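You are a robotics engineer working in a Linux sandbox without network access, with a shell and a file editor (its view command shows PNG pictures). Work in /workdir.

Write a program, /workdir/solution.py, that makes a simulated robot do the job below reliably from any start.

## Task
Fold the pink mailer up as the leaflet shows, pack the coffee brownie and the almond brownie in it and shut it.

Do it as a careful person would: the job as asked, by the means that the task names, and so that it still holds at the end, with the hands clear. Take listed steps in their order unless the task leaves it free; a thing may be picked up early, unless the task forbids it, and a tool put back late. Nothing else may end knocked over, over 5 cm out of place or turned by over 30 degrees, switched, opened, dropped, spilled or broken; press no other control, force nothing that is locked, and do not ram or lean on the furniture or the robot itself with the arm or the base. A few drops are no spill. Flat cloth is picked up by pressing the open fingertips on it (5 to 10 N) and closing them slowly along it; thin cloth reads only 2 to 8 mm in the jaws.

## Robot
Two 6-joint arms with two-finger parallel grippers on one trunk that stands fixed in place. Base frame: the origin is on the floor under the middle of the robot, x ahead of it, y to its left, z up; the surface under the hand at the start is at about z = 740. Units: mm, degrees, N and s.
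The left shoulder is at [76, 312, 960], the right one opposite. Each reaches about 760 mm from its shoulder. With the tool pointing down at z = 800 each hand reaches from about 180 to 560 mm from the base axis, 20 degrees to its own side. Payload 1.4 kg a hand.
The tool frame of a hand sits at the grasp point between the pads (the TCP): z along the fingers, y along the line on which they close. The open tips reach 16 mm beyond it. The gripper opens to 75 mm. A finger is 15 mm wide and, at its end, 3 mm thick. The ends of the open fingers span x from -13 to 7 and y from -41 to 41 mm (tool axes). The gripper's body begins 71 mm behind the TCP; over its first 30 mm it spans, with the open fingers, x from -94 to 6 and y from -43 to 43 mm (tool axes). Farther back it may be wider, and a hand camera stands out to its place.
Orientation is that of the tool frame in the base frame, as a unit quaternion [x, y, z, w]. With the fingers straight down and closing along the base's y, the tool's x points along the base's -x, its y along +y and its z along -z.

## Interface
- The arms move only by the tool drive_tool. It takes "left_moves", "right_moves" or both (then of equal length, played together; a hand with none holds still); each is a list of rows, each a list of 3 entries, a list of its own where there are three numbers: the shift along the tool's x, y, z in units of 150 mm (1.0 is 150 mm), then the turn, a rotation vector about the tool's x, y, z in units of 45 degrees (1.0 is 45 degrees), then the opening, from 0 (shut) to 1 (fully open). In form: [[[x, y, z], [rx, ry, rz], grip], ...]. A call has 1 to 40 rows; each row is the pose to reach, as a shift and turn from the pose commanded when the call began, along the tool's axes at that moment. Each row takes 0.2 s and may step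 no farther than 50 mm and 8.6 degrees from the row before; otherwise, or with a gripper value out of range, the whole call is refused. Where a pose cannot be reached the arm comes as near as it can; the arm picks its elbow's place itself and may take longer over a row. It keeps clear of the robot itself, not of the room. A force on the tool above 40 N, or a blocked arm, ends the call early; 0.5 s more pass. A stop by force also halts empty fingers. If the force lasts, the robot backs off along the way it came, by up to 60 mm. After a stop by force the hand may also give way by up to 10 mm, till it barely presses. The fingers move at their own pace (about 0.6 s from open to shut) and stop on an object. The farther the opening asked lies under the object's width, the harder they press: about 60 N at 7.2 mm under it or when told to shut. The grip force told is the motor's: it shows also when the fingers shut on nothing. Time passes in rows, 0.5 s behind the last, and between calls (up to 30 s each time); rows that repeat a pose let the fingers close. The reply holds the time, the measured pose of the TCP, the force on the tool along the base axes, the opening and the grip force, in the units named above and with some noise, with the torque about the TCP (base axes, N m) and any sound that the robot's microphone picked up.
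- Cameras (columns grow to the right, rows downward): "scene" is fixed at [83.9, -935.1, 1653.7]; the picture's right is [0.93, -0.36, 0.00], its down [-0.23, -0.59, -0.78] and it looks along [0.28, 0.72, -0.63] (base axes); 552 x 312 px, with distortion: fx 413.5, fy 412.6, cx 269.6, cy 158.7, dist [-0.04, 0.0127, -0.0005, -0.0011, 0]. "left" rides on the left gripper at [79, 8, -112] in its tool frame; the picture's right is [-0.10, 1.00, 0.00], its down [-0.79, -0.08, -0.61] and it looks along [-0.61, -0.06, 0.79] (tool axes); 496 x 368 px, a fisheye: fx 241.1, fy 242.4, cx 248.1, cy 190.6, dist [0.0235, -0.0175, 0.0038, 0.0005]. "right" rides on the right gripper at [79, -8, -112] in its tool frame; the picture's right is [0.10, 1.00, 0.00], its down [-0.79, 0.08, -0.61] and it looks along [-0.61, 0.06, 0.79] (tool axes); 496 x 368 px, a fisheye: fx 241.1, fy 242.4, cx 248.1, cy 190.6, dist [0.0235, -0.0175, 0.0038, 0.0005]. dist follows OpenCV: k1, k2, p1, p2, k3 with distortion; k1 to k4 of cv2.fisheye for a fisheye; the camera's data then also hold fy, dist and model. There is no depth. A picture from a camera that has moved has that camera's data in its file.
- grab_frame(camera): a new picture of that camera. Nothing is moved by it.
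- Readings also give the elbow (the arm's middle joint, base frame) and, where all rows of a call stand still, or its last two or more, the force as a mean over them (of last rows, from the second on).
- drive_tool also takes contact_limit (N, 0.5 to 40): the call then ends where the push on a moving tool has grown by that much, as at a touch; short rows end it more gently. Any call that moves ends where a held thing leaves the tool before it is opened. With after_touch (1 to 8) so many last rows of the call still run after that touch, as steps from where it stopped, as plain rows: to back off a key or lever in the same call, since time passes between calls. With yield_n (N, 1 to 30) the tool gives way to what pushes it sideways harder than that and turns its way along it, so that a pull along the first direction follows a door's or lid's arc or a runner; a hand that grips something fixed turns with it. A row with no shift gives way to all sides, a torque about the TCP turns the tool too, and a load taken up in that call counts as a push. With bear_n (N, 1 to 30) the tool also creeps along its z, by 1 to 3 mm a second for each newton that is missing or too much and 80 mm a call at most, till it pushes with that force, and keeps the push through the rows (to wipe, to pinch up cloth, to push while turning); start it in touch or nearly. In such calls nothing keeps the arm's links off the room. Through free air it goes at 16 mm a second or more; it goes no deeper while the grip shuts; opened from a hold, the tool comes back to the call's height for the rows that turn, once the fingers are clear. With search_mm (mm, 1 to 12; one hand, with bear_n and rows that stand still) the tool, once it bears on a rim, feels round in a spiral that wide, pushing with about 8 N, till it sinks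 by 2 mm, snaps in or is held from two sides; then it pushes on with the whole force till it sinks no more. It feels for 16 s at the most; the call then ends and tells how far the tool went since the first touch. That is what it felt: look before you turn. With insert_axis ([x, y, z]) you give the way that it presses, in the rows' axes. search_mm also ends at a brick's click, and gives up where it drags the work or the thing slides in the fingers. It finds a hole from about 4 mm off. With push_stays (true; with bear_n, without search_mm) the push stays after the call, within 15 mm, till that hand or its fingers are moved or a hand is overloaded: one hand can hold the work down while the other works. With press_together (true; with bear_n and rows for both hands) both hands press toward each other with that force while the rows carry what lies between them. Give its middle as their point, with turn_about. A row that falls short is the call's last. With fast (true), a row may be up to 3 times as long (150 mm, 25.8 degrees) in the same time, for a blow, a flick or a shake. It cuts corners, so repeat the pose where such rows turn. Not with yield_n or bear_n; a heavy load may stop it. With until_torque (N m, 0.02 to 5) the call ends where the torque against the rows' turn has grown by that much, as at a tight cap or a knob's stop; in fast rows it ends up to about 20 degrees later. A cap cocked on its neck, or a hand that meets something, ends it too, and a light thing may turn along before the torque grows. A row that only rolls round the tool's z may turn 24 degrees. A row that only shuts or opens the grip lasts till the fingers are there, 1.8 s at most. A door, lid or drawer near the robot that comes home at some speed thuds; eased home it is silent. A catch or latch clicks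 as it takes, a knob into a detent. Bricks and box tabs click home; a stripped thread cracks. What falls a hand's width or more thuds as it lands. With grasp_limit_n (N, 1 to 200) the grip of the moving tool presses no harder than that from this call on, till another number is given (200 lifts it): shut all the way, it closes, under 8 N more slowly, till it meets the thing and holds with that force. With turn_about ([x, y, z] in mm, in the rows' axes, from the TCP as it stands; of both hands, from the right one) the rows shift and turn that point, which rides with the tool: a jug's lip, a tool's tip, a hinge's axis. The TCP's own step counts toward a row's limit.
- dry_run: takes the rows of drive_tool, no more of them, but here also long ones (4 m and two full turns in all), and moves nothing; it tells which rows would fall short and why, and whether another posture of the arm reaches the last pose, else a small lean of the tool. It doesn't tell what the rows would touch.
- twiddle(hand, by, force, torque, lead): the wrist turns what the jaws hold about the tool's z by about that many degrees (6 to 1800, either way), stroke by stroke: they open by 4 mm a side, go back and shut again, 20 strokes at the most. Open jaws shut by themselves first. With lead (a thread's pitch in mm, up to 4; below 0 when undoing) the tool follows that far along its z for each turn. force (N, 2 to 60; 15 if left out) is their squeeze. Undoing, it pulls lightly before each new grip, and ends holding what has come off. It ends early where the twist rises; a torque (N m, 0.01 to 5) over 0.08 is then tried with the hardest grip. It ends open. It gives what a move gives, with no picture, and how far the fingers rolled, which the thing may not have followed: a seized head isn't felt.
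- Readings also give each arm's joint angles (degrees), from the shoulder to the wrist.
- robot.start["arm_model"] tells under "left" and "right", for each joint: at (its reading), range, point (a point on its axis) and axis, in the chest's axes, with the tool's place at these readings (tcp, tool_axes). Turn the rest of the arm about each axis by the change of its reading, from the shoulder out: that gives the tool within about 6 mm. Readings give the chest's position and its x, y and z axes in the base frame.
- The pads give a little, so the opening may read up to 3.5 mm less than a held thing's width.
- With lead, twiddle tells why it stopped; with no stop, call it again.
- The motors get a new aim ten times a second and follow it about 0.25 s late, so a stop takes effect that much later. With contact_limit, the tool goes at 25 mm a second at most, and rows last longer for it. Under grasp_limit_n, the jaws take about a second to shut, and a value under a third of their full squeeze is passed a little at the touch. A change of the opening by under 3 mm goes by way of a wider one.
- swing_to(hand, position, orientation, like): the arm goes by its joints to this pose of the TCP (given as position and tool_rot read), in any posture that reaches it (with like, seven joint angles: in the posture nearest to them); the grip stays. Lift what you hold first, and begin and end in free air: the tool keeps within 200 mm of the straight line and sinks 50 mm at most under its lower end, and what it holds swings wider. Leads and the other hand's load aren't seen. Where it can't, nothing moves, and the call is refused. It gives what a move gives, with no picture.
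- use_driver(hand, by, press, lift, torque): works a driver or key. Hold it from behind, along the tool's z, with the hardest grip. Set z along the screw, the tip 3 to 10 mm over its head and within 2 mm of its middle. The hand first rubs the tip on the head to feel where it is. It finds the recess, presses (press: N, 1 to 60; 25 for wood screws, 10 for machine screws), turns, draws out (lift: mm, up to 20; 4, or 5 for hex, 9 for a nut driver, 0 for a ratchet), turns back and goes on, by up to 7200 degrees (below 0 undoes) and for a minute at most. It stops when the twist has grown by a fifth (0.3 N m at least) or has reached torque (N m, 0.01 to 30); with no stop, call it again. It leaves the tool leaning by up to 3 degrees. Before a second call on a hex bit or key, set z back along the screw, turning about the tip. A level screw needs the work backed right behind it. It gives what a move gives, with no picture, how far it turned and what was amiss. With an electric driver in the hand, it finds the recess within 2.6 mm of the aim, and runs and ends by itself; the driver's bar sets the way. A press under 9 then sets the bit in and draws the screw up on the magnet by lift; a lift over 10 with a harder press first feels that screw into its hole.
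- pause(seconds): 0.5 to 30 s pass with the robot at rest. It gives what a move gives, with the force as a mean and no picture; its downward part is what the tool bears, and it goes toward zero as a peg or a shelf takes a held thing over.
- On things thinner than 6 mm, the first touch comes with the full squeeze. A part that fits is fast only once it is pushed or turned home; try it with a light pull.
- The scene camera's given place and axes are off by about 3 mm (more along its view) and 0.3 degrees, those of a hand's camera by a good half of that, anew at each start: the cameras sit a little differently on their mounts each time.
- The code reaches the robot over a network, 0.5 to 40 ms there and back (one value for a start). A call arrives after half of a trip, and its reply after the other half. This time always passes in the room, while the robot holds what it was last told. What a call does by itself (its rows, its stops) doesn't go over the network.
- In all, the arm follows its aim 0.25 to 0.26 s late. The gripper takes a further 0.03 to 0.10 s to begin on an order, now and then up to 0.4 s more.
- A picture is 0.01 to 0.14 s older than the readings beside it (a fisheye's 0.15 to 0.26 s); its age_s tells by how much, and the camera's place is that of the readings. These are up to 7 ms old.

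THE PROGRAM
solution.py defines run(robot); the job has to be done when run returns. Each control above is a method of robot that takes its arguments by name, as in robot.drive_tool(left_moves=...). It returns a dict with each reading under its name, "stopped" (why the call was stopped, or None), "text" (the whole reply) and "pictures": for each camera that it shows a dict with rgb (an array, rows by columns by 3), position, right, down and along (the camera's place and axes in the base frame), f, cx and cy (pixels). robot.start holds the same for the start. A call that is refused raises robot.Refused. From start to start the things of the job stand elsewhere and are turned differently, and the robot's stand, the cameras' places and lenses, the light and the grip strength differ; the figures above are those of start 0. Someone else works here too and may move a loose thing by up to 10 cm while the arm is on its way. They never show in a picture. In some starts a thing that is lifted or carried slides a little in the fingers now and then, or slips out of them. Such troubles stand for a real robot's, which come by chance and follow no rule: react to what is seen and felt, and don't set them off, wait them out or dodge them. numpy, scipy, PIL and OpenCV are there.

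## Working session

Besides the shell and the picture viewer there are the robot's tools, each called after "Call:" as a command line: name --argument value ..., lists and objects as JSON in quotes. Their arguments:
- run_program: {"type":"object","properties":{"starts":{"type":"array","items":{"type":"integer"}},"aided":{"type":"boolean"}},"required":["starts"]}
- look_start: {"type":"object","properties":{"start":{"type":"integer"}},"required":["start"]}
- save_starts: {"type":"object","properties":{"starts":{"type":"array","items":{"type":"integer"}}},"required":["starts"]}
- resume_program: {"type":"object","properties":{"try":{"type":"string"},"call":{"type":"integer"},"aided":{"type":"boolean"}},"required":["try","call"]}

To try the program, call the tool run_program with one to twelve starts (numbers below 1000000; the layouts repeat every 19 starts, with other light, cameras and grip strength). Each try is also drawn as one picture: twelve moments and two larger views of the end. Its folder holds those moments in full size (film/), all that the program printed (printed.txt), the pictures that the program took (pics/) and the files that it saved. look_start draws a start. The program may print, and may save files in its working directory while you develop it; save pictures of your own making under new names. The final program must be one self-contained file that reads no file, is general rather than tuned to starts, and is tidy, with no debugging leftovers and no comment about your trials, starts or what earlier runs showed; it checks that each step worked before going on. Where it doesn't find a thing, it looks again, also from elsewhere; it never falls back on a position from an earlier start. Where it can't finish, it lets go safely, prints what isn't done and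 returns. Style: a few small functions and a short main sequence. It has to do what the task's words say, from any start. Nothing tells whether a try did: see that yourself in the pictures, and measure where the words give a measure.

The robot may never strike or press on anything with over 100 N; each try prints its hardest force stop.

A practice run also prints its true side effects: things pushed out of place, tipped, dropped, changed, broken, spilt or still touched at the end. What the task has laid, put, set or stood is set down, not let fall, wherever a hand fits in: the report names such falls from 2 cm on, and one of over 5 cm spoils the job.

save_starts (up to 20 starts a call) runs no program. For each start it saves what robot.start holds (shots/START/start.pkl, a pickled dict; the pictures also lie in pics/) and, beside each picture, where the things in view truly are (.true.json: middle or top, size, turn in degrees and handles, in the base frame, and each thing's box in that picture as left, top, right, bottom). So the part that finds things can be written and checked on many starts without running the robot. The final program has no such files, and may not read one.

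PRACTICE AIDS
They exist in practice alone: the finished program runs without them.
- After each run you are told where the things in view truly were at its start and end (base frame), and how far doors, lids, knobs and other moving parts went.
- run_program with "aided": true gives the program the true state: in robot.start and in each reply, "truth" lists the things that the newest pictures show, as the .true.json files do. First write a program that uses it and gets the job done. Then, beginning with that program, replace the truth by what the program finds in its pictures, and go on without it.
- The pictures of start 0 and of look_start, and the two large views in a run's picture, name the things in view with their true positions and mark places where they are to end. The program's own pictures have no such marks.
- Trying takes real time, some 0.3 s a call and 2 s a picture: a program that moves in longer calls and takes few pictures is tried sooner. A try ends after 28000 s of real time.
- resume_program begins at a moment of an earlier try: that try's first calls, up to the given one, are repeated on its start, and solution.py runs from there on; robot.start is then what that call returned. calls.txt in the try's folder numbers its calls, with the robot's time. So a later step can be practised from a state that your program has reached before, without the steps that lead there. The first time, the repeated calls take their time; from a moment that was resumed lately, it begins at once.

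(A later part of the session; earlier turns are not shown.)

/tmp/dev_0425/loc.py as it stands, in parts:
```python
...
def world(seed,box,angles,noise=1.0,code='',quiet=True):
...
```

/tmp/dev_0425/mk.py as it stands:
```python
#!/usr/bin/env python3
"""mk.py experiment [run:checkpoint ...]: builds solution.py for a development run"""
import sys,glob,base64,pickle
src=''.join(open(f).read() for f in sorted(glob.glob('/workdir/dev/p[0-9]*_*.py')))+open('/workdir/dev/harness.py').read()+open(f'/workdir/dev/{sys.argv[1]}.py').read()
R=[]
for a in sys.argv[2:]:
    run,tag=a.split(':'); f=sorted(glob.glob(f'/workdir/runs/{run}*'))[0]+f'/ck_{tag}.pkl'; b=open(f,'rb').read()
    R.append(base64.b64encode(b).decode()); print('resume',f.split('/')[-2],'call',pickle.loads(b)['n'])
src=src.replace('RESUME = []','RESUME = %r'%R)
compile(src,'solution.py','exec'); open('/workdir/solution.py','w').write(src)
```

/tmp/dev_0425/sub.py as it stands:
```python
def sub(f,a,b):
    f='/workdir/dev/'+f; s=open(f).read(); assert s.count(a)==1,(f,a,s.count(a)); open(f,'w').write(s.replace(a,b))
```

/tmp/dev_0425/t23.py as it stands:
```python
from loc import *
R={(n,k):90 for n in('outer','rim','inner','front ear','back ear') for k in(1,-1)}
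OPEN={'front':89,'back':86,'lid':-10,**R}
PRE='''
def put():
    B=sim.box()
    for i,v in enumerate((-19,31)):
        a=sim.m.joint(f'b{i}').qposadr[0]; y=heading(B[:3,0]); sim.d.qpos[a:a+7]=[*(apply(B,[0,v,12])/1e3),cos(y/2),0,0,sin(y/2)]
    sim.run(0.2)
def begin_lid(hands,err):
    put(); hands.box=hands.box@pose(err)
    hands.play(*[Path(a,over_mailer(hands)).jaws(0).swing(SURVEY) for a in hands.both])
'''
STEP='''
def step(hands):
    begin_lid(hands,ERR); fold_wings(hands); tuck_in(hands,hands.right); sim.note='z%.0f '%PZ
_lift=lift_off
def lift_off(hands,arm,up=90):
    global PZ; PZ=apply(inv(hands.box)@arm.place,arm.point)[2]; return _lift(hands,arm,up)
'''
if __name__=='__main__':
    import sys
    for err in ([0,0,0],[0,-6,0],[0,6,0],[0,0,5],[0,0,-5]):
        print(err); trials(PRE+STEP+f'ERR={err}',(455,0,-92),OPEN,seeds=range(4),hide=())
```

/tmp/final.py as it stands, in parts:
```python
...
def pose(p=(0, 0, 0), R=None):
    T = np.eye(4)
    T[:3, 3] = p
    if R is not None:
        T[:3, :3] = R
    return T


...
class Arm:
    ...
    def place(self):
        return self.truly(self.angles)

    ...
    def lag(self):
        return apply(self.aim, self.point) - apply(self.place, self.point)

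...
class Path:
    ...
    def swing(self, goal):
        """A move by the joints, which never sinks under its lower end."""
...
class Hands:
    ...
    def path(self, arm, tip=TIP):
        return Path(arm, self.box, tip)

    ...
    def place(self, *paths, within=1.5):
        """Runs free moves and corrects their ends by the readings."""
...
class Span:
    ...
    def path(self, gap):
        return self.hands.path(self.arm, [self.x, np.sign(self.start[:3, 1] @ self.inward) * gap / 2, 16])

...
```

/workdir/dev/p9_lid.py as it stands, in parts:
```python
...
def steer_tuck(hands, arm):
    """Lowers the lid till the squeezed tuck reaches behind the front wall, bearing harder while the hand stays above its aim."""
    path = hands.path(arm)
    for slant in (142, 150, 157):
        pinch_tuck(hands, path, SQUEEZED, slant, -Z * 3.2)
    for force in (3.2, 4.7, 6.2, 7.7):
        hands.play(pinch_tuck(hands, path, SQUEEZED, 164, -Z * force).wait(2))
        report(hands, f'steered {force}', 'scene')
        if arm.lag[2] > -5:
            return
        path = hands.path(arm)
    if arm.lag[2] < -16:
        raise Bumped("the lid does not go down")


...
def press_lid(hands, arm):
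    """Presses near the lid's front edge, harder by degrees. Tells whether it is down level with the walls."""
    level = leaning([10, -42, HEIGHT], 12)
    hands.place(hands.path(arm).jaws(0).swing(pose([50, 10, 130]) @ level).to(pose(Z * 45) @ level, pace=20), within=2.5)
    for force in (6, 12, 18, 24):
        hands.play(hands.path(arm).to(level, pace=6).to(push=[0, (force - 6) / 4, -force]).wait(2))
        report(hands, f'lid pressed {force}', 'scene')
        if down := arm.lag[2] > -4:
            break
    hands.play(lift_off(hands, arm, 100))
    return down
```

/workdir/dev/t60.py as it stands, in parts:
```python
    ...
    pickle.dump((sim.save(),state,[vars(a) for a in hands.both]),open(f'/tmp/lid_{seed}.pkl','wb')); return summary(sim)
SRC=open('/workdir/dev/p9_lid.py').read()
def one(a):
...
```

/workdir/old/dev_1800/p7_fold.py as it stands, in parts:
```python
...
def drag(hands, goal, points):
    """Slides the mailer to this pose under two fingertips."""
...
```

```bash
cd /workdir/runs; for d in 049* 052* 053* 054* 056*; do for n in $(grep swing_to $d/calls.txt | awk '$1>6{print $1}'); do echo "$d $n $(grep -E "^ *#$((n-1)) " $d/log.txt | head -1 | sed 's/.*@//' | cut -c1-70)"; done; done | awk '{print $3}' | sed 's/:[0-9]*//g' | sort | uniq -c | sort -rn | head -20; grep -h STOPPED 05[346]*/log.txt | sed 's/.*(\(.*\) hand)/\1/; s/:[0-9][0-9]*//g' | awk -F@ '{print substr($1,1,32) " @" $2}' | sed 's/#[0-9]*//; s/row [0-9]*//' | sort | uniq -c | sort -rn | head -20
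```

```text
     19 
     10 fold_wings<close_lid<shut_lid
      6 fold_wings<shut_lid<steps
      4 leave_wing<close_lid<shut_lid
      4 fold_ear<raise_side<raise_sides
      3 leave_wing<tuck_in<shut_lid
      2 fold_ear<fold_ears<bend
      1 withdraw<raise_side<raise_sides
      1 tuck_in<shut_lid<steps
      1 slide<bring<raise_side
      1 raise_lid<close_lid<shut_lid
      1 push_back<start_back<bend
      1 hold<push_back<start_back
     37 right: the held thing left the t @ press_rim<lock_side<close_side
     33 right: the arm was blocked (hand @ press_rim<lock_side<close_side
     29 right: the held thing left the t @ roll_side<close_side<raise_side
     24 right: the held thing left the t @ fold_tuck<close_lid<shut_lid
     23 left: the held thing left the to @ lock_side<close_side<raise_side
     22 left: the held thing left the to @ roll_side<close_side<raise_side
     20 right: the arm was blocked; the  @ press_rim<lock_side<close_side
     18 left: the arm was blocked; the c @ press_rim<lock_side<close_side
     16 left: the held thing left the to @ press_rim<lock_side<close_side
     15 right: the held thing left the t @ lock_side<close_side<raise_side
      5 right: the held thing left the t @ lift<loosen_side<bend
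      4 left: the held thing left the to @ drop<loosen_side<bend
      3 right: the held thing left the t @ drop<loosen_side<bend
      3 left: the held thing left the to @ lift<loosen_side<bend
      2 left: the force on the tool pass @ push_back<finish_back<bend
      2 left: the force on the tool pass @ press_rim<lock_side<close_side
      1 right: the held thing left the t @ lift<loosen_back<bend
      1 right: the held thing left the t @ clear_away<clear_table<steps
      1 right: the force on the tool pas @ roll_side<close_side<raise_side
      1 right: the force on the tool pas @ push_back<start_back<bend
```

```bash
cd /workdir/runs; for d in 049* 052* 053* 054* 056*; do for n in $(grep swing_to $d/calls.txt | awk '$1>6{print $1}'); do l=$(grep -nE "^ *#$((n-1)) .*fold_ear" $d/log.txt | head -1 | cut -d: -f1); [ -n "$l" ] && { echo "== $d $n"; sed -n "$((l-2)),$((l+5))p" $d/log.txt | cut -c1-210; }; done; done | head -40
```

```text
== 049_start13 318
  #301 STOPPED stopped in row 10 (left hand): the force on the tool passed its limit at 40 N (the readings are from after the @ fold_ear:17<fold_ears:2<bend:5
#308 fit 0.98 0.4s true(431,1,-93) err(-0.5,0.5,-0.6) Rbe=5[0] Ri=15 Lbe=1 Li=15
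  #317 t=622.1 ["left hand out of reach, approached as far as the arm can: row 1 (row 1: the arm can't take that pose from this posture; short by 18.0 mm and 2.0 degrees)"] @ fold_ear:13<fold_ears:2<bend:5
#319 back ear top: box=433,4,-93,0 | l tip(-86,57,10) off(-28,4,-16) F(4,0,2) g0 | r tip(155,-16,0) off(15,-4,-3) F(-3,0,-17) g55
#320 back ear free:  | l tip(-179,41,57) off(0,3,-6) F(-1,-1,2) g0
#325 front ear top:  | l tip(-54,-56,31) off(3,-9,7) F(1,0,-3) g0
#326 front ear free:  | l tip(-177,-32,59) off(2,0,1) F(-1,0,0) g0
#332 fit 0.98 0.7s true(409,-17,-86) err(-1.4,0.9,-0.4) Rbe=5[0] Ri=15 Lbe=42[85] Li=15
== 049_start5 543
   SUPERVISED
#541 rim 8 13 0: Rr=84 Ri=96 Lr=39 Li=24 box=447,-25,-103,0 | r tip(92,-41,70) off(-4,1,4) F(0,1,-15) g9
  #542 t=1083.0 ['left hand out of reach, approached as far as the arm can: row 13 (row 13: joint 4 at its end (1 is at the shoulder); short by 7.0 mm and 3.0 degrees)'] @ fold_ear:13<raise_side:8<raise_sides:2
#547 back ear top:  | l tip(-97,64,41) off(-35,19,-1) F(6,0,1) g0 | r tip(96,-41,70) off(0,1,4) F(-1,1,-16) g9
#548 back ear free:  | l tip(-178,37,76) off(-1,6,4) F(0,-1,-1) g0 | r tip(95,-40,70) off(-1,1,4) F(-1,1,-15) g9
#557 rolled:  | l tip(-88,27,36) off(2,3,11) F(3,5,-9) g18 | r tip(95,-40,69) off(-1,2,3) F(-1,1,-15) g9
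#559 rim 7 14 0:  | l tip(-91,-41,80) off(4,1,14) F(1,7,-24) g19 | r tip(96,-39,69) off(0,3,3) F(-1,0,-15) g9
#560 rim 7 14 -3: 
== 049_start6 461
#448 fit 0.99 0.7s true(597,57,-141) err(-0.2,0.4,0.7) F=54[88] B=42 Rfe=100[109] Rbe=95[100] Rw=1 Ro=69 Rr=71 Ri=110 Lfe=81[90] Lo=10
#455 rim 8 13 0: B=42 Rfe=100 Rr=71 Lfe=81 Lo=10 box=586,50,-141,0 | r tip(87,-36,58) off(-12,6,-7) F(4,-2,-10) g8
  #460 t=965.1 ['left hand out of reach, approached as far as the arm can: row 13 (row 13: the arm would meet the other arm; short by 3.0 mm and 0.0 degrees)'] @ fold_ear:17<raise_side:8<raise_sides:2
  #462 t=966.6 ["left hand out of reach, approached as far as the arm can: row 1 (row 1: the arm can't take that pose from this posture; short by 8.0 mm and 3.0 degrees)"] @ fold_ear:17<raise_side:8<raise_sides
#462 back ear top:  | l tip(-25,-104,13) off(6,-116,-28) F(-1,39,-12) g0 | r tip(91,-33,57) off(-8,9,-8) F(3,-2,-10) g8
  #464 t=968.1 ["left hand out of reach, approached as far as the arm can: row 1 (row 1: the arm can't take that pose from this posture; short by 7.0 mm and 3.0 degrees)"] @ fold_ear:22<raise_side:8<raise_sides
#464 back ear free:  | l tip(-24,-101,14) off(2,19,-16) F(-1,-5,5) g0
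  #475 STOPPED stopped in row 33 (left hand): the force on the tool passed its limit at 40 N (the readings are from after the @ roll_side:9<raise_side:9<raise_sides:2
== 049_start6 463
#455 rim 8 13 0: B=42 Rfe=100 Rr=71 Lfe=81 Lo=10 box=586,50,-141,0 | r tip(87,-36,58) off(-12,6,-7) F(4,-2,-10) g8
  #460 t=965.1 ['left hand out of reach, approached as far as the arm can: row 13 (row 13: the arm would meet the other arm; short by 3.0 mm and 0.0 degrees)'] @ fold_ear:17<raise_side:8<raise_sides:2
  #462 t=966.6 ["left hand out of reach, approached as far as the arm can: row 1 (row 1: the arm can't take that pose from this posture; short by 8.0 mm and 3.0 degrees)"] @ fold_ear:17<raise_side:8<raise_sides
#462 back ear top:  | l tip(-25,-104,13) off(6,-116,-28) F(-1,39,-12) g0 | r tip(91,-33,57) off(-8,9,-8) F(3,-2,-10) g8
  #464 t=968.1 ["left hand out of reach, approached as far as the arm can: row 1 (row 1: the arm can't take that pose from this posture; short by 7.0 mm and 3.0 degrees)"] @ fold_ear:22<raise_side:8<raise_sides
#464 back ear free:  | l tip(-24,-101,14) off(2,19,-16) F(-1,-5,5) g0
  #475 STOPPED stopped in row 33 (left hand): the force on the tool passed its limit at 40 N (the readings are from after the @ roll_side:9<raise_side:9<raise_sides:2
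#483 fit 0.92 0.9s true(577,49,-146) err(19.7,-5.5,6.6) F=63[88] B=41[36] Lid=-1[10] Rfe=100[109] Rbe=96[100] Rw=1[13] Ro=29[69] Rr=57[71] Ri=77[109] Lfe=81[90] Lo=10[30]
== 049_start6 465
  #462 t=966.6 ["left hand out of reach, approached as far as the arm can: row 1 (row 1: the arm can't take that pose from this posture; short by 8.0 mm and 3.0 degrees)"] @ fold_ear:17<raise_side:8<raise_sides
#462 back ear top:  | l tip(-25,-104,13) off(6,-116,-28) F(-1,39,-12) g0 | r tip(91,-33,57) off(-8,9,-8) F(3,-2,-10) g8
  #464 t=968.1 ["left hand out of reach, approached as far as the arm can: row 1 (row 1: the arm can't take that pose from this posture; short by 7.0 mm and 3.0 degrees)"] @ fold_ear:22<raise_side:8<raise_sides
```

```bash
cd /workdir; grep -l "like=" -r dev old runs/*/solution.py 2>/dev/null | head; grep -h swing_to runs/056_start5[0-3]/calls.txt | head -12; python3 - <<'E'
import re,glob
# how long the mid-run anchors took
T=[]
for f in glob.glob('/workdir/runs/05[2346]*/calls.txt'):
    L=[l.split() for l in open(f) if re.match(r'\d+ ',l)]
    for a,b in zip(L,L[1:]):
        if b[3].startswith('swing_to'): T.append(round(float(b[1])-float(a[1]),1))
print(sorted(T))
E
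```

```text
1 0.8 s swing_to
2 1.6 s swing_to
1 0.9 s swing_to
2 1.6 s swing_to
1 0.8 s swing_to
2 1.5 s swing_to
1 0.8 s swing_to
2 1.6 s swing_to
[0.7, 0.7, 0.7, 0.7, 0.7, 0.7, 0.7, 0.7, 0.7, 0.7, 0.7, 0.7, 0.7, 0.7, 0.7, 0.7, 0.7, 0.7, 0.7, 0.7, 0.7, 0.7, 0.7, 0.7, 0.7, 0.7, 0.7, 0.7, 0.7, 0.7, 0.7, 0.7, 0.7, 0.7, 0.7, 0.7, 0.7, 0.7, 0.7, 0.7, 0.7, 0.7, 0.7, 0.7, 0.7, 0.7, 0.7, 0.7, 0.7, 0.7, 0.7, 0.7, 0.7, 0.7, 0.8, 0.8, 0.8, 0.8, 0.8, 0.8, 0.8, 0.8, 0.8, 0.8, 0.8, 0.8, 0.8, 0.8, 0.8, 0.8, 0.8, 0.8, 0.8, 0.8, 0.8, 0.8, 0.8, 0.8, 0.8, 0.8, 0.8, 0.8, 0.8, 0.8, 0.8, 0.8, 0.8, 0.8, 0.8, 0.8, 0.8, 0.8, 0.8]
```

```bash
cd /workdir/dev; python3 - <<'E'
from sub import sub
sub('p9_lid.py','for force in (6, 12, 18, 24):','for force in (6, 12, 18):')
sub('p9_lid.py','arm.lag[2] > -4:','arm.lag[2] > -5:')
E
grep -n "close_lid\|fold_tuck\|prop_lid" chain.py; (time python3 chain.py 0 1) 2>&1 | tail -12 | cut -c1-200; python3 - <<'E'
import sys; sys.path.insert(0,'/workdir/dev')
from loc import *
# the anchoring after a stop, on my own model
import t23
sim,G,hands=world(0,(460,0,-92),t23.OPEN,1.0,t23.PRE)
print(hasattr(sim,'swing_to'),hasattr(sim,'Refused'))
hands.right.stopped=True; hands.right.command=hands.right.command@pose([12,-10,8])
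hands.place(G['Path'](hands.right,G['over_mailer'](hands)).swing(G['SURVEY'])); print(hands.right.lag,hands.right.stopped,hands.right.drag.round(2))
E
python3 mk.py all; python3 final.py /workdir/old/final_0445.py
```

```text
0 F698 t744
   begin_back t67 limit=-7@push_back:14.15/21
   raise_back t31 limit=0@push_back:25.27/28
1 F770 t785
   raise_sides t129 limit=0@square_walls:12.35/36

real	0m10.592s
user	0m17.053s
sys	0m0.227s
True True
[ 0.2 -0.9 -1. ] False [[ 0.4  0.1  0.   0.  -0.  -0. ]
 [-0.1 -0.3  0.   0.  -0.1  0. ]]
1688 lines
```

Call:
run_program --starts '[69,70,71,72,78,79,80,81,82,83,84,86]'

```text
start 69: the program ran to its end; ended at 1479 s after 659 calls; force stops 1, the hardest at 40 N; side effects: none; picture: runs/057_start69/film.png
truly, at the start (base frame, mm): pink mailer middle [337.0, -119.0, 741.0], turned -9.0 degrees; coffee brownie middle [323.0, 410.0, 750.0], turned -45.0 degrees; pink mailer inside top [338.0, -115.0, 743.0], turned -9.0 degrees; almond brownie middle [318.0, -401.0, 750.0], turned 97.0 degrees; pink mailer front wall middle [323.0, -211.0, 741.0], turned to 0.0 degrees (shut 90.0, open 0.0); pink mailer right front ear middle [444.0, -229.0, 741.0], turned to -0.0 degrees (shut 90.0, open 0.0); pink mailer left front ear middle [202.0, -190.0, 741.0], turned to -0.0 degrees (shut 90.0, open 0.0); pink mailer right outer wall middle [466.0, -140.0, 741.0], turned to 0.0 degrees (shut 90.0, open 0.0); pink mailer left outer wall middle [209.0, -99.0, 741.0], turned to 0.0 degrees (shut 90.0, open 0.0); pink mailer right wall top middle [500.0, -145.0, 741.0], turned to 0.0 degrees (shut 90.0, open 0.0); pink mailer back wall middle [352.0, -27.0, 741.0], turned to -0.0 degrees (shut 90.0, open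 0.0); pink mailer left wall top middle [175.0, -93.0, 741.0], turned to 0.0 degrees (shut 90.0, open 0.0); pink mailer right inner wall middle [534.0, -151.0, 741.0], turned to 0.0 degrees (shut 90.0, open 0.0); pink mailer right back ear middle [473.0, -48.0, 741.0], turned to 0.0 degrees (shut 90.0, open 0.0); pink mailer left inner wall middle [141.0, -88.0, 741.0], turned to 0.0 degrees (shut 90.0, open 0.0); pink mailer left back ear middle [231.0, -9.0, 741.0], turned to 0.0 degrees (shut 90.0, open 0.0)
truly, at the end (base frame, mm): pink mailer middle [425.0, 75.0, 741.0], turned -122.0 degrees; coffee brownie middle [381.0, 77.0, 753.0], turned -121.0 degrees; pink mailer inside top [428.0, 73.0, 743.0], turned -122.0 degrees; almond brownie middle [427.0, 55.0, 753.0], turned -109.0 degrees; pink mailer right lid wing middle [403.0, -29.0, 864.0], turned to 59.6 degrees (shut 90.0, open 0.0); pink mailer tuck flap middle [452.0, 58.0, 942.0], turned to 47.1 degrees (shut 90.0, open 0.0); pink mailer left lid wing middle [511.0, 139.0, 864.0], turned to 55.1 degrees (shut 90.0, open 0.0); pink mailer right wall top middle [373.0, -5.0, 804.0], turned to 93.6 degrees (shut 90.0, open 0.0); pink mailer left wall top middle [476.0, 155.0, 804.0], turned to 93.6 degrees (shut 90.0, open 0.0); pink mailer left front ear middle [445.0, 175.0, 774.0], turned to 89.5 degrees (shut 90.0, open 0.0); pink mailer lid middle [473.0, 44.0, 864.0], turned to 3.5 degrees (shut 90.0, open 0.0); pink mailer front wall middle [370.0, 109.0, 773.0], turned to 85.3 degrees (shut 90.0, open 0.0); pink mailer right outer wall middle [372.0, -8.0, 773.0], turned to 89.6 degrees (shut 90.0, open 0.0); pink mailer right inner wall middle [376.0, -2.0, 773.0], turned to 85.8 degrees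 (shut 90.0, open 0.0); pink mailer left inner wall middle [474.0, 152.0, 773.0], turned to 85.8 degrees (shut 90.0, open 0.0); pink mailer left outer wall middle [477.0, 158.0, 773.0], turned to 89.6 degrees (shut 90.0, open 0.0)
truly, parts that move: pink mailer front wall turns from 90 (shut) to 0 (open) degrees: 0 at the start, 0 to 140.6 on the way, 85.3 at the end; pink mailer right front ear turns from 90 (shut) to 0 (open) degrees: -0 at the start, -11.6 to 169.4 on the way, 89.5 at the end; pink mailer left front ear turns from 90 (shut) to 0 (open) degrees: -0 at the start, -11.6 to 168 on the way, 89.5 at the end; pink mailer right outer wall turns from 90 (shut) to 0 (open) degrees: 0 at the start, -0.1 to 90.5 on the way, 89.6 at the end; pink mailer left outer wall turns from 90 (shut) to 0 (open) degrees: 0 at the start, -0.1 to 90.7 on the way, 89.6 at the end; pink mailer right wall top turns from 90 (shut) to 0 (open) degrees: 0 at the start, -1.6 to 96.2 on the way, 93.6 at the end; pink mailer back wall turns from 90 (shut) to 0 (open) degrees: -0 at the start, -0 to 137.3 on the way, 90.1 at the end; pink mailer left wall top turns from 90 (shut) to 0 (open) degrees: 0 at the start, -1.8 to 95.2 on the way, 93.6 at the end
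NotDone('the lid is not shut with its tuck inside')

start 70: the program ran to its end; ended at 1244 s after 580 calls; force stops 1, the hardest at 40 N; side effects: none; picture: runs/057_start70/film.png
truly, at the start (base frame, mm): pink mailer middle [454.0, 100.0, 741.0], turned -154.0 degrees; coffee brownie middle [322.0, 466.0, 750.0], turned 129.0 degrees; pink mailer inside top [456.0, 96.0, 743.0], turned -154.0 degrees; almond brownie middle [392.0, -272.0, 750.0], turned -20.0 degrees; pink mailer right inner wall middle [275.0, 12.0, 741.0], turned to 0.0 degrees (shut 90.0, open 0.0); pink mailer right wall top middle [306.0, 27.0, 741.0], turned to 0.0 degrees (shut 90.0, open 0.0); pink mailer right back ear middle [385.0, -37.0, 741.0], turned to 0.0 degrees (shut 90.0, open 0.0); pink mailer right outer wall middle [337.0, 42.0, 741.0], turned to 0.0 degrees (shut 90.0, open 0.0); pink mailer right lid wing middle [437.0, -115.0, 741.0], turned to 0.0 degrees (shut 90.0, open 0.0); pink mailer right front ear middle [304.0, 128.0, 741.0], turned to -0.0 degrees (shut 90.0, open 0.0); pink mailer back wall middle [495.0, 16.0, 741.0], turned to -0.0 degrees (shut 90.0, open 0.0); pink mailer lid middle [536.0, -66.0, 741.0], turned to -0.0 degrees (shut 90.0, open 0.0); pink mailer front wall middle [413.0, 183.0, 741.0], turned to 0.0 degrees (shut 90.0, open 0.0); pink mailer tuck flap middle [575.0, -144.0, 741.0], turned to -0.0 degrees (shut 90.0, open 0.0); pink mailer left back ear middle [604.0, 72.0, 741.0], turned to 0.0 degrees (shut 90.0, open 0.0); pink mailer left lid wing middle [635.0, -18.0, 741.0], turned to 0.0 degrees (shut 90.0, open 0.0)
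truly, at the end (base frame, mm): pink mailer middle [444.0, -15.0, 741.0], turned -86.0 degrees; pink mailer inside top [448.0, -14.0, 743.0], turned -86.0 degrees; almond brownie middle [367.0, -462.0, 750.0], turned 0.0 degrees; pink mailer right inner wall middle [452.0, -138.0, 811.0], turned to 92.5 degrees (shut 90.0, open 0.0); pink mailer right wall top middle [454.0, -159.0, 789.0], turned to 3.0 degrees (shut 90.0, open 0.0); pink mailer left lid wing middle [554.0, 103.0, 852.0], turned to -0.0 degrees (shut 90.0, open 0.0); pink mailer right front ear middle [408.0, -112.0, 778.0], turned to 89.5 degrees (shut 90.0, open 0.0); pink mailer left front ear middle [395.0, 82.0, 778.0], turned to 79.8 degrees (shut 90.0, open 0.0); pink mailer right lid wing middle [568.0, -117.0, 852.0], turned to 0.8 degrees (shut 90.0, open 0.0); pink mailer right outer wall middle [452.0, -135.0, 764.0], turned to 45.1 degrees (shut 90.0, open 0.0); pink mailer left back ear middle [490.0, 93.0, 780.0], turned to 68.8 degrees (shut 90.0, open 0.0); pink mailer right back ear middle [501.0, -108.0, 781.0], turned to 85.4 degrees (shut 90.0, open 0.0); pink mailer left inner wall middle [432.0, 183.0, 752.0], turned to 15.9 degrees (shut 90.0, open 0.0); pink mailer left wall top middle [434.0, 150.0, 742.0], turned to 0.2 degrees (shut 90.0, open 0.0); pink mailer left outer wall middle [436.0, 115.0, 742.0], turned to 0.8 degrees (shut 90.0, open 0.0); pink mailer lid middle [561.0, -7.0, 851.0], turned to -0.2 degrees (shut 90.0, open 0.0)
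truly, parts that move: pink mailer right inner wall turns from 90 (shut) to 0 (open) degrees: 0 at the start, 0 to 154.1 on the way, 92.5 at the end; pink mailer right wall top turns from 90 (shut) to 0 (open) degrees: 0 at the start, -5.8 to 30.7 on the way, 3 at the end; pink mailer right back ear turns from 90 (shut) to 0 (open) degrees: 0 at the start, -1.7 to 168.3 on the way, 85.4 at the end; pink mailer right outer wall turns from 90 (shut) to 0 (open) degrees: 0 at the start, -2 to 90.8 on the way, 45.1 at the end; pink mailer right lid wing turns from 90 (shut) to 0 (open) degrees: 0 at the start, 0 to 1.4 on the way, 0.8 at the end; pink mailer right front ear turns from 90 (shut) to 0 (open) degrees: -0 at the start, -7 to 171.8 on the way, 89.5 at the end; pink mailer back wall turns from 90 (shut) to 0 (open) degrees: -0 at the start, -0 to 135.9 on the way, 74.7 at the end; pink mailer lid turns from 90 (shut) to 0 (open) degrees: -0 at the start, -13.9 to 0.5 on the way, -0.2 at the end
NotDone('the right side wall did not click home')

start 71: the program ran to its end; ended at 1167 s after 531 calls; force stops 0; side effects: none; picture: runs/057_start71/film.png
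truly, at the start (base frame, mm): pink mailer middle [475.0, 227.0, 741.0], turned 143.0 degrees; coffee brownie middle [445.0, 541.0, 750.0], turned 91.0 degrees; pink mailer inside top [473.0, 224.0, 743.0], turned 143.0 degrees; almond brownie middle [480.0, -241.0, 750.0], turned 124.0 degrees; pink mailer right wall top middle [344.0, 327.0, 741.0], turned to 0.0 degrees (shut 90.0, open 0.0); pink mailer right inner wall middle [316.0, 348.0, 741.0], turned to 0.0 degrees (shut 90.0, open 0.0); pink mailer right outer wall middle [371.0, 306.0, 741.0], turned to 0.0 degrees (shut 90.0, open 0.0); pink mailer right back ear middle [322.0, 228.0, 741.0], turned to 0.0 degrees (shut 90.0, open 0.0); pink mailer right front ear middle [433.0, 374.0, 741.0], turned to -0.0 degrees (shut 90.0, open 0.0); pink mailer right lid wing middle [275.0, 146.0, 741.0], turned to 0.0 degrees (shut 90.0, open 0.0); pink mailer back wall middle [419.0, 153.0, 741.0], turned to -0.0 degrees (shut 90.0, open 0.0); pink mailer front wall middle [531.0, 301.0, 741.0], turned to 0.0 degrees (shut 90.0, open 0.0); pink mailer lid middle [363.0, 80.0, 741.0], turned to 0.0 degrees (shut 90.0, open 0.0); pink mailer left outer wall middle [579.0, 149.0, 741.0], turned to 0.0 degrees (shut 90.0, open 0.0); pink mailer left back ear middle [517.0, 80.0, 741.0], turned to 0.0 degrees (shut 90.0, open 0.0); pink mailer tuck flap middle [310.0, 10.0, 741.0], turned to -0.0 degrees (shut 90.0, open 0.0)
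truly, at the end (base frame, mm): pink mailer middle [449.0, -4.0, 741.0], turned -97.0 degrees; pink mailer left wall top middle [460.0, 91.0, 805.0], turned to 85.0 degrees (shut 90.0, open 0.0); pink mailer right wall top middle [437.0, -98.0, 805.0], turned to 80.2 degrees (shut 90.0, open 0.0); pink mailer left front ear middle [423.0, 95.0, 774.0], turned to 89.5 degrees (shut 90.0, open 0.0); pink mailer left lid wing middle [464.0, 82.0, 779.0], turned to 89.0 degrees (shut 90.0, open 0.0); pink mailer left outer wall middle [460.0, 94.0, 773.0], turned to 89.5 degrees (shut 90.0, open 0.0); pink mailer left inner wall middle [459.0, 87.0, 774.0], turned to 94.3 degrees (shut 90.0, open 0.0); pink mailer right lid wing middle [443.0, -91.0, 779.0], turned to 88.5 degrees (shut 90.0, open 0.0); pink mailer right outer wall middle [437.0, -102.0, 773.0], turned to 89.6 degrees (shut 90.0, open 0.0); pink mailer right inner wall middle [438.0, -95.0, 775.0], turned to 99.6 degrees (shut 90.0, open 0.0); pink mailer right front ear middle [400.0, -94.0, 774.0], turned to 89.5 degrees (shut 90.0, open 0.0); pink mailer lid middle [454.0, -4.0, 802.0], turned to 95.3 degrees (shut 90.0, open 0.0); pink mailer tuck flap middle [395.0, 3.0, 772.0], turned to 89.9 degrees (shut 90.0, open 0.0); pink mailer front wall middle [384.0, 4.0, 773.0], turned to 84.2 degrees (shut 90.0, open 0.0); pink mailer back wall middle [511.0, -11.0, 773.0], turned to 86.8 degrees (shut 90.0, open 0.0)
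truly, parts that move: pink mailer right wall top turns from 90 (shut) to 0 (open) degrees: 0 at the start, -1.8 to 81.9 on the way, 80.2 at the end; pink mailer right inner wall turns from 90 (shut) to 0 (open) degrees: 0 at the start, 0 to 139.4 on the way, 99.6 at the end; pink mailer right outer wall turns from 90 (shut) to 0 (open) degrees: 0 at the start, -0.4 to 90.6 on the way, 89.6 at the end; pink mailer right back ear turns from 90 (shut) to 0 (open) degrees: 0 at the start, -2.4 to 169.8 on the way, 89.5 at the end; pink mailer right front ear turns from 90 (shut) to 0 (open) degrees: -0 at the start, -9.1 to 168.3 on the way, 89.5 at the end; pink mailer right lid wing turns from 90 (shut) to 0 (open) degrees: 0 at the start, -4.1 to 93.3 on the way, 88.5 at the end; pink mailer back wall turns from 90 (shut) to 0 (open) degrees: -0 at the start, -0.1 to 136.7 on the way, 86.8 at the end; pink mailer front wall turns from 90 (shut) to 0 (open) degrees: 0 at the start, -0.1 to 139.4 on the way, 84.2 at the end

start 72: the program ran to its end; ended at 1374 s after 609 calls; force stops 1, the hardest at 43 N; side effects: none; picture: runs/057_start72/film.png
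truly, at the start (base frame, mm): pink mailer middle [359.0, 0.0, 741.0], turned -55.0 degrees; coffee brownie middle [364.0, 326.0, 750.0], turned -106.0 degrees; pink mailer inside top [362.0, 2.0, 743.0], turned -55.0 degrees; almond brownie middle [550.0, -306.0, 750.0], turned -7.0 degrees; pink mailer left outer wall middle [284.0, 106.0, 741.0], turned to 0.0 degrees (shut 90.0, open 0.0); pink mailer left wall top middle [264.0, 135.0, 741.0], turned to 0.0 degrees (shut 90.0, open 0.0); pink mailer left back ear middle [364.0, 153.0, 741.0], turned to 0.0 degrees (shut 90.0, open 0.0); pink mailer left inner wall middle [245.0, 163.0, 741.0], turned to 0.0 degrees (shut 90.0, open 0.0); pink mailer left front ear middle [214.0, 47.0, 741.0], turned to -0.0 degrees (shut 90.0, open 0.0); pink mailer back wall middle [435.0, 53.0, 741.0], turned to -0.0 degrees (shut 90.0, open 0.0); pink mailer left lid wing middle [447.0, 197.0, 741.0], turned to 0.0 degrees (shut 90.0, open 0.0); pink mailer front wall middle [283.0, -54.0, 741.0], turned to 0.0 degrees (shut 90.0, open 0.0); pink mailer lid middle [510.0, 106.0, 741.0], turned to -0.0 degrees (shut 90.0, open 0.0); pink mailer right back ear middle [504.0, -48.0, 741.0], turned to 0.0 degrees (shut 90.0, open 0.0); pink mailer right outer wall middle [434.0, -107.0, 741.0], turned to 0.0 degrees (shut 90.0, open 0.0); pink mailer right front ear middle [354.0, -153.0, 741.0], turned to -0.0 degrees (shut 90.0, open 0.0)
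truly, at the end (base frame, mm): pink mailer middle [400.0, 61.0, 741.0], turned -109.0 degrees; coffee brownie middle [373.0, 83.0, 753.0], turned 71.0 degrees; pink mailer inside top [403.0, 60.0, 743.0], turned -109.0 degrees; almond brownie middle [419.0, 52.0, 753.0], turned 72.0 degrees; pink mailer right lid wing middle [404.0, -48.0, 864.0], turned to 50.7 degrees (shut 90.0, open 0.0); pink mailer left lid wing middle [467.0, 143.0, 864.0], turned to 59.8 degrees (shut 90.0, open 0.0); pink mailer tuck flap middle [429.0, 52.0, 939.0], turned to 53.1 degrees (shut 90.0, open 0.0); pink mailer left wall top middle [430.0, 152.0, 804.0], turned to 93.9 degrees (shut 90.0, open 0.0); pink mailer right wall top middle [369.0, -29.0, 804.0], turned to 93.4 degrees (shut 90.0, open 0.0); pink mailer lid middle [454.0, 43.0, 864.0], turned to 3.0 degrees (shut 90.0, open 0.0); pink mailer left front ear middle [395.0, 163.0, 774.0], turned to 89.5 degrees (shut 90.0, open 0.0); pink mailer left outer wall middle [431.0, 155.0, 773.0], turned to 89.6 degrees (shut 90.0, open 0.0); pink mailer left inner wall middle [429.0, 148.0, 773.0], turned to 85.4 degrees (shut 90.0, open 0.0); pink mailer right outer wall middle [368.0, -32.0, 773.0], turned to 89.6 degrees (shut 90.0, open 0.0); pink mailer right inner wall middle [370.0, -25.0, 773.0], turned to 85.9 degrees (shut 90.0, open 0.0); pink mailer right front ear middle [334.0, -17.0, 774.0], turned to 89.5 degrees (shut 90.0, open 0.0)
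truly, parts that move: pink mailer left outer wall turns from 90 (shut) to 0 (open) degrees: 0 at the start, -0.7 to 90.7 on the way, 89.6 at the end; pink mailer left wall top turns from 90 (shut) to 0 (open) degrees: 0 at the start, -1.6 to 95.8 on the way, 93.9 at the end; pink mailer left back ear turns from 90 (shut) to 0 (open) degrees: 0 at the start, -1.2 to 165.4 on the way, 89.5 at the end; pink mailer left inner wall turns from 90 (shut) to 0 (open) degrees: 0 at the start, 0 to 117.9 on the way, 85.4 at the end; pink mailer left front ear turns from 90 (shut) to 0 (open) degrees: -0 at the start, -8.8 to 172 on the way, 89.5 at the end; pink mailer back wall turns from 90 (shut) to 0 (open) degrees: -0 at the start, -0 to 136.2 on the way, 90.4 at the end; pink mailer left lid wing turns from 90 (shut) to 0 (open) degrees: 0 at the start, 0 to 105.8 on the way, 59.8 at the end; pink mailer front wall turns from 90 (shut) to 0 (open) degrees: 0 at the start, -0.5 to 139.2 on the way, 85.4 at the end
NotDone('the lid is not shut with its tuck inside')

start 78: the program ran to its end; ended at 1032 s after 455 calls; force stops 0; side effects: none; picture: runs/057_start78/film.png
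truly, at the start (base frame, mm): pink mailer middle [471.0, 151.0, 741.0], turned -177.0 degrees; coffee brownie middle [480.0, 472.0, 750.0], turned -114.0 degrees; pink mailer inside top [471.0, 147.0, 743.0], turned -177.0 degrees; almond brownie middle [557.0, -247.0, 750.0], turned -86.0 degrees; pink mailer tuck flap middle [485.0, -121.0, 741.0], turned to -0.0 degrees (shut 90.0, open 0.0); pink mailer right front ear middle [343.0, 236.0, 741.0], turned to -0.0 degrees (shut 90.0, open 0.0); pink mailer front wall middle [466.0, 244.0, 741.0], turned to 0.0 degrees (shut 90.0, open 0.0)
truly, at the end (base frame, mm): pink mailer middle [446.0, -20.0, 741.0], turned -96.0 degrees; pink mailer left wall top middle [456.0, 75.0, 805.0], turned to 88.7 degrees (shut 90.0, open 0.0); pink mailer right wall top middle [435.0, -114.0, 805.0], turned to 81.6 degrees (shut 90.0, open 0.0); pink mailer left front ear middle [419.0, 79.0, 774.0], turned to 89.5 degrees (shut 90.0, open 0.0); pink mailer left lid wing middle [459.0, 67.0, 779.0], turned to 89.0 degrees (shut 90.0, open 0.0); pink mailer left outer wall middle [457.0, 78.0, 773.0], turned to 89.5 degrees (shut 90.0, open 0.0); pink mailer left inner wall middle [456.0, 71.0, 774.0], turned to 90.7 degrees (shut 90.0, open 0.0); pink mailer right lid wing middle [439.0, -107.0, 779.0], turned to 88.6 degrees (shut 90.0, open 0.0); pink mailer right outer wall middle [435.0, -118.0, 773.0], turned to 89.6 degrees (shut 90.0, open 0.0); pink mailer right inner wall middle [436.0, -111.0, 774.0], turned to 98.1 degrees (shut 90.0, open 0.0); pink mailer right front ear middle [398.0, -110.0, 774.0], turned to 89.5 degrees (shut 90.0, open 0.0); pink mailer lid middle [449.0, -20.0, 802.0], turned to 93.7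 degrees (shut 90.0, open 0.0); pink mailer front wall middle [382.0, -13.0, 773.0], turned to 84.4 degrees (shut 90.0, open 0.0); pink mailer tuck flap middle [391.0, -14.0, 772.0], turned to 90.5 degrees (shut 90.0, open 0.0); pink mailer back wall middle [508.0, -27.0, 773.0], turned to 88.5 degrees (shut 90.0, open 0.0); leaflet middle [806.0, 135.0, 873.0], turned -92.0 degrees
truly, parts that move: pink mailer tuck flap turns from 90 (shut) to 0 (open) degrees: -0 at the start, -1.4 to 154 on the way, 90.5 at the end; pink mailer right front ear turns from 90 (shut) to 0 (open) degrees: -0 at the start, -11 to 172 on the way, 89.5 at the end; pink mailer front wall turns from 90 (shut) to 0 (open) degrees: 0 at the start, 0 to 140.3 on the way, 84.4 at the end; pink mailer right inner wall turns from 90 (shut) to 0 (open) degrees: 0 at the start, 0 to 138.1 on the way, 98.1 at the end; pink mailer right wall top turns from 90 (shut) to 0 (open) degrees: 0 at the start, -5 to 82.2 on the way, 81.6 at the end; pink mailer right outer wall turns from 90 (shut) to 0 (open) degrees: 0 at the start, -1.9 to 90.5 on the way, 89.6 at the end; pink mailer right back ear turns from 90 (shut) to 0 (open) degrees: 0 at the start, -3.3 to 167.9 on the way, 89.5 at the end; pink mailer back wall turns from 90 (shut) to 0 (open) degrees: -0 at the start, -0.1 to 137.5 on the way, 88.5 at the end

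start 79: the program ran to its end; ended at 1070 s after 477 calls; force stops 0; side effects: none; picture: runs/057_start79/film.png
truly, at the start (base frame, mm): pink mailer middle [332.0, 41.0, 741.0], turned -109.0 degrees; coffee brownie middle [382.0, 381.0, 750.0], turned -10.0 degrees; pink mailer inside top [336.0, 40.0, 743.0], turned -109.0 degrees; almond brownie middle [248.0, -312.0, 750.0], turned -37.0 degrees; pink mailer left front ear middle [285.0, 187.0, 741.0], turned to -0.0 degrees (shut 90.0, open 0.0); pink mailer left outer wall middle [375.0, 164.0, 741.0], turned to 0.0 degrees (shut 90.0, open 0.0); pink mailer right wall top middle [279.0, -115.0, 741.0], turned to 0.0 degrees (shut 90.0, open 0.0); pink mailer right outer wall middle [290.0, -82.0, 741.0], turned to 0.0 degrees (shut 90.0, open 0.0); pink mailer front wall middle [245.0, 71.0, 741.0], turned to 0.0 degrees (shut 90.0, open 0.0); pink mailer right inner wall middle [268.0, -147.0, 741.0], turned to 0.0 degrees (shut 90.0, open 0.0); pink mailer left wall top middle [386.0, 197.0, 741.0], turned to 0.0 degrees (shut 90.0, open 0.0); pink mailer right front ear middle [206.0, -45.0, 741.0], turned to -0.0 degrees (shut 90.0, open 0.0); pink mailer left inner wall middle [397.0, 230.0, 741.0], turned to 0.0 degrees (shut 90.0, open 0.0); pink mailer right back ear middle [379.0, -104.0, 741.0], turned to 0.0 degrees (shut 90.0, open 0.0); pink mailer left back ear middle [459.0, 127.0, 741.0], turned to 0.0 degrees (shut 90.0, open 0.0); pink mailer back wall middle [420.0, 11.0, 741.0], turned to -0.0 degrees (shut 90.0, open 0.0)
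truly, at the end (base frame, mm): pink mailer right wall top middle [450.0, -100.0, 805.0], turned to 86.1 degrees (shut 90.0, open 0.0); pink mailer left wall top middle [459.0, 90.0, 805.0], turned to 89.4 degrees (shut 90.0, open 0.0); pink mailer right front ear middle [413.0, -98.0, 774.0], turned to 89.5 degrees (shut 90.0, open 0.0); pink mailer right lid wing middle [455.0, -92.0, 779.0], turned to 89.0 degrees (shut 90.0, open 0.0); pink mailer right outer wall middle [450.0, -103.0, 773.0], turned to 89.5 degrees (shut 90.0, open 0.0); pink mailer left front ear middle [422.0, 92.0, 774.0], turned to 89.5 degrees (shut 90.0, open 0.0); pink mailer right inner wall middle [450.0, -96.0, 774.0], turned to 93.3 degrees (shut 90.0, open 0.0); pink mailer left lid wing middle [462.0, 82.0, 779.0], turned to 89.0 degrees (shut 90.0, open 0.0); pink mailer left outer wall middle [459.0, 93.0, 773.0], turned to 89.5 degrees (shut 90.0, open 0.0); pink mailer left inner wall middle [459.0, 86.0, 774.0], turned to 90.0 degrees (shut 90.0, open 0.0); pink mailer lid middle [459.0, -5.0, 802.0], turned to 94.5 degrees (shut 90.0, open 0.0); pink mailer front wall middle [390.0, -2.0, 773.0], turned to 84.6 degrees (shut 90.0, open 0.0); pink mailer tuck flap middle [401.0, -3.0, 772.0], turned to 90.8 degrees (shut 90.0, open 0.0); pink mailer back wall middle [517.0, -8.0, 773.0], turned to 87.7 degrees (shut 90.0, open 0.0); leaflet middle [751.0, -7.0, 873.0], turned -92.0 degrees
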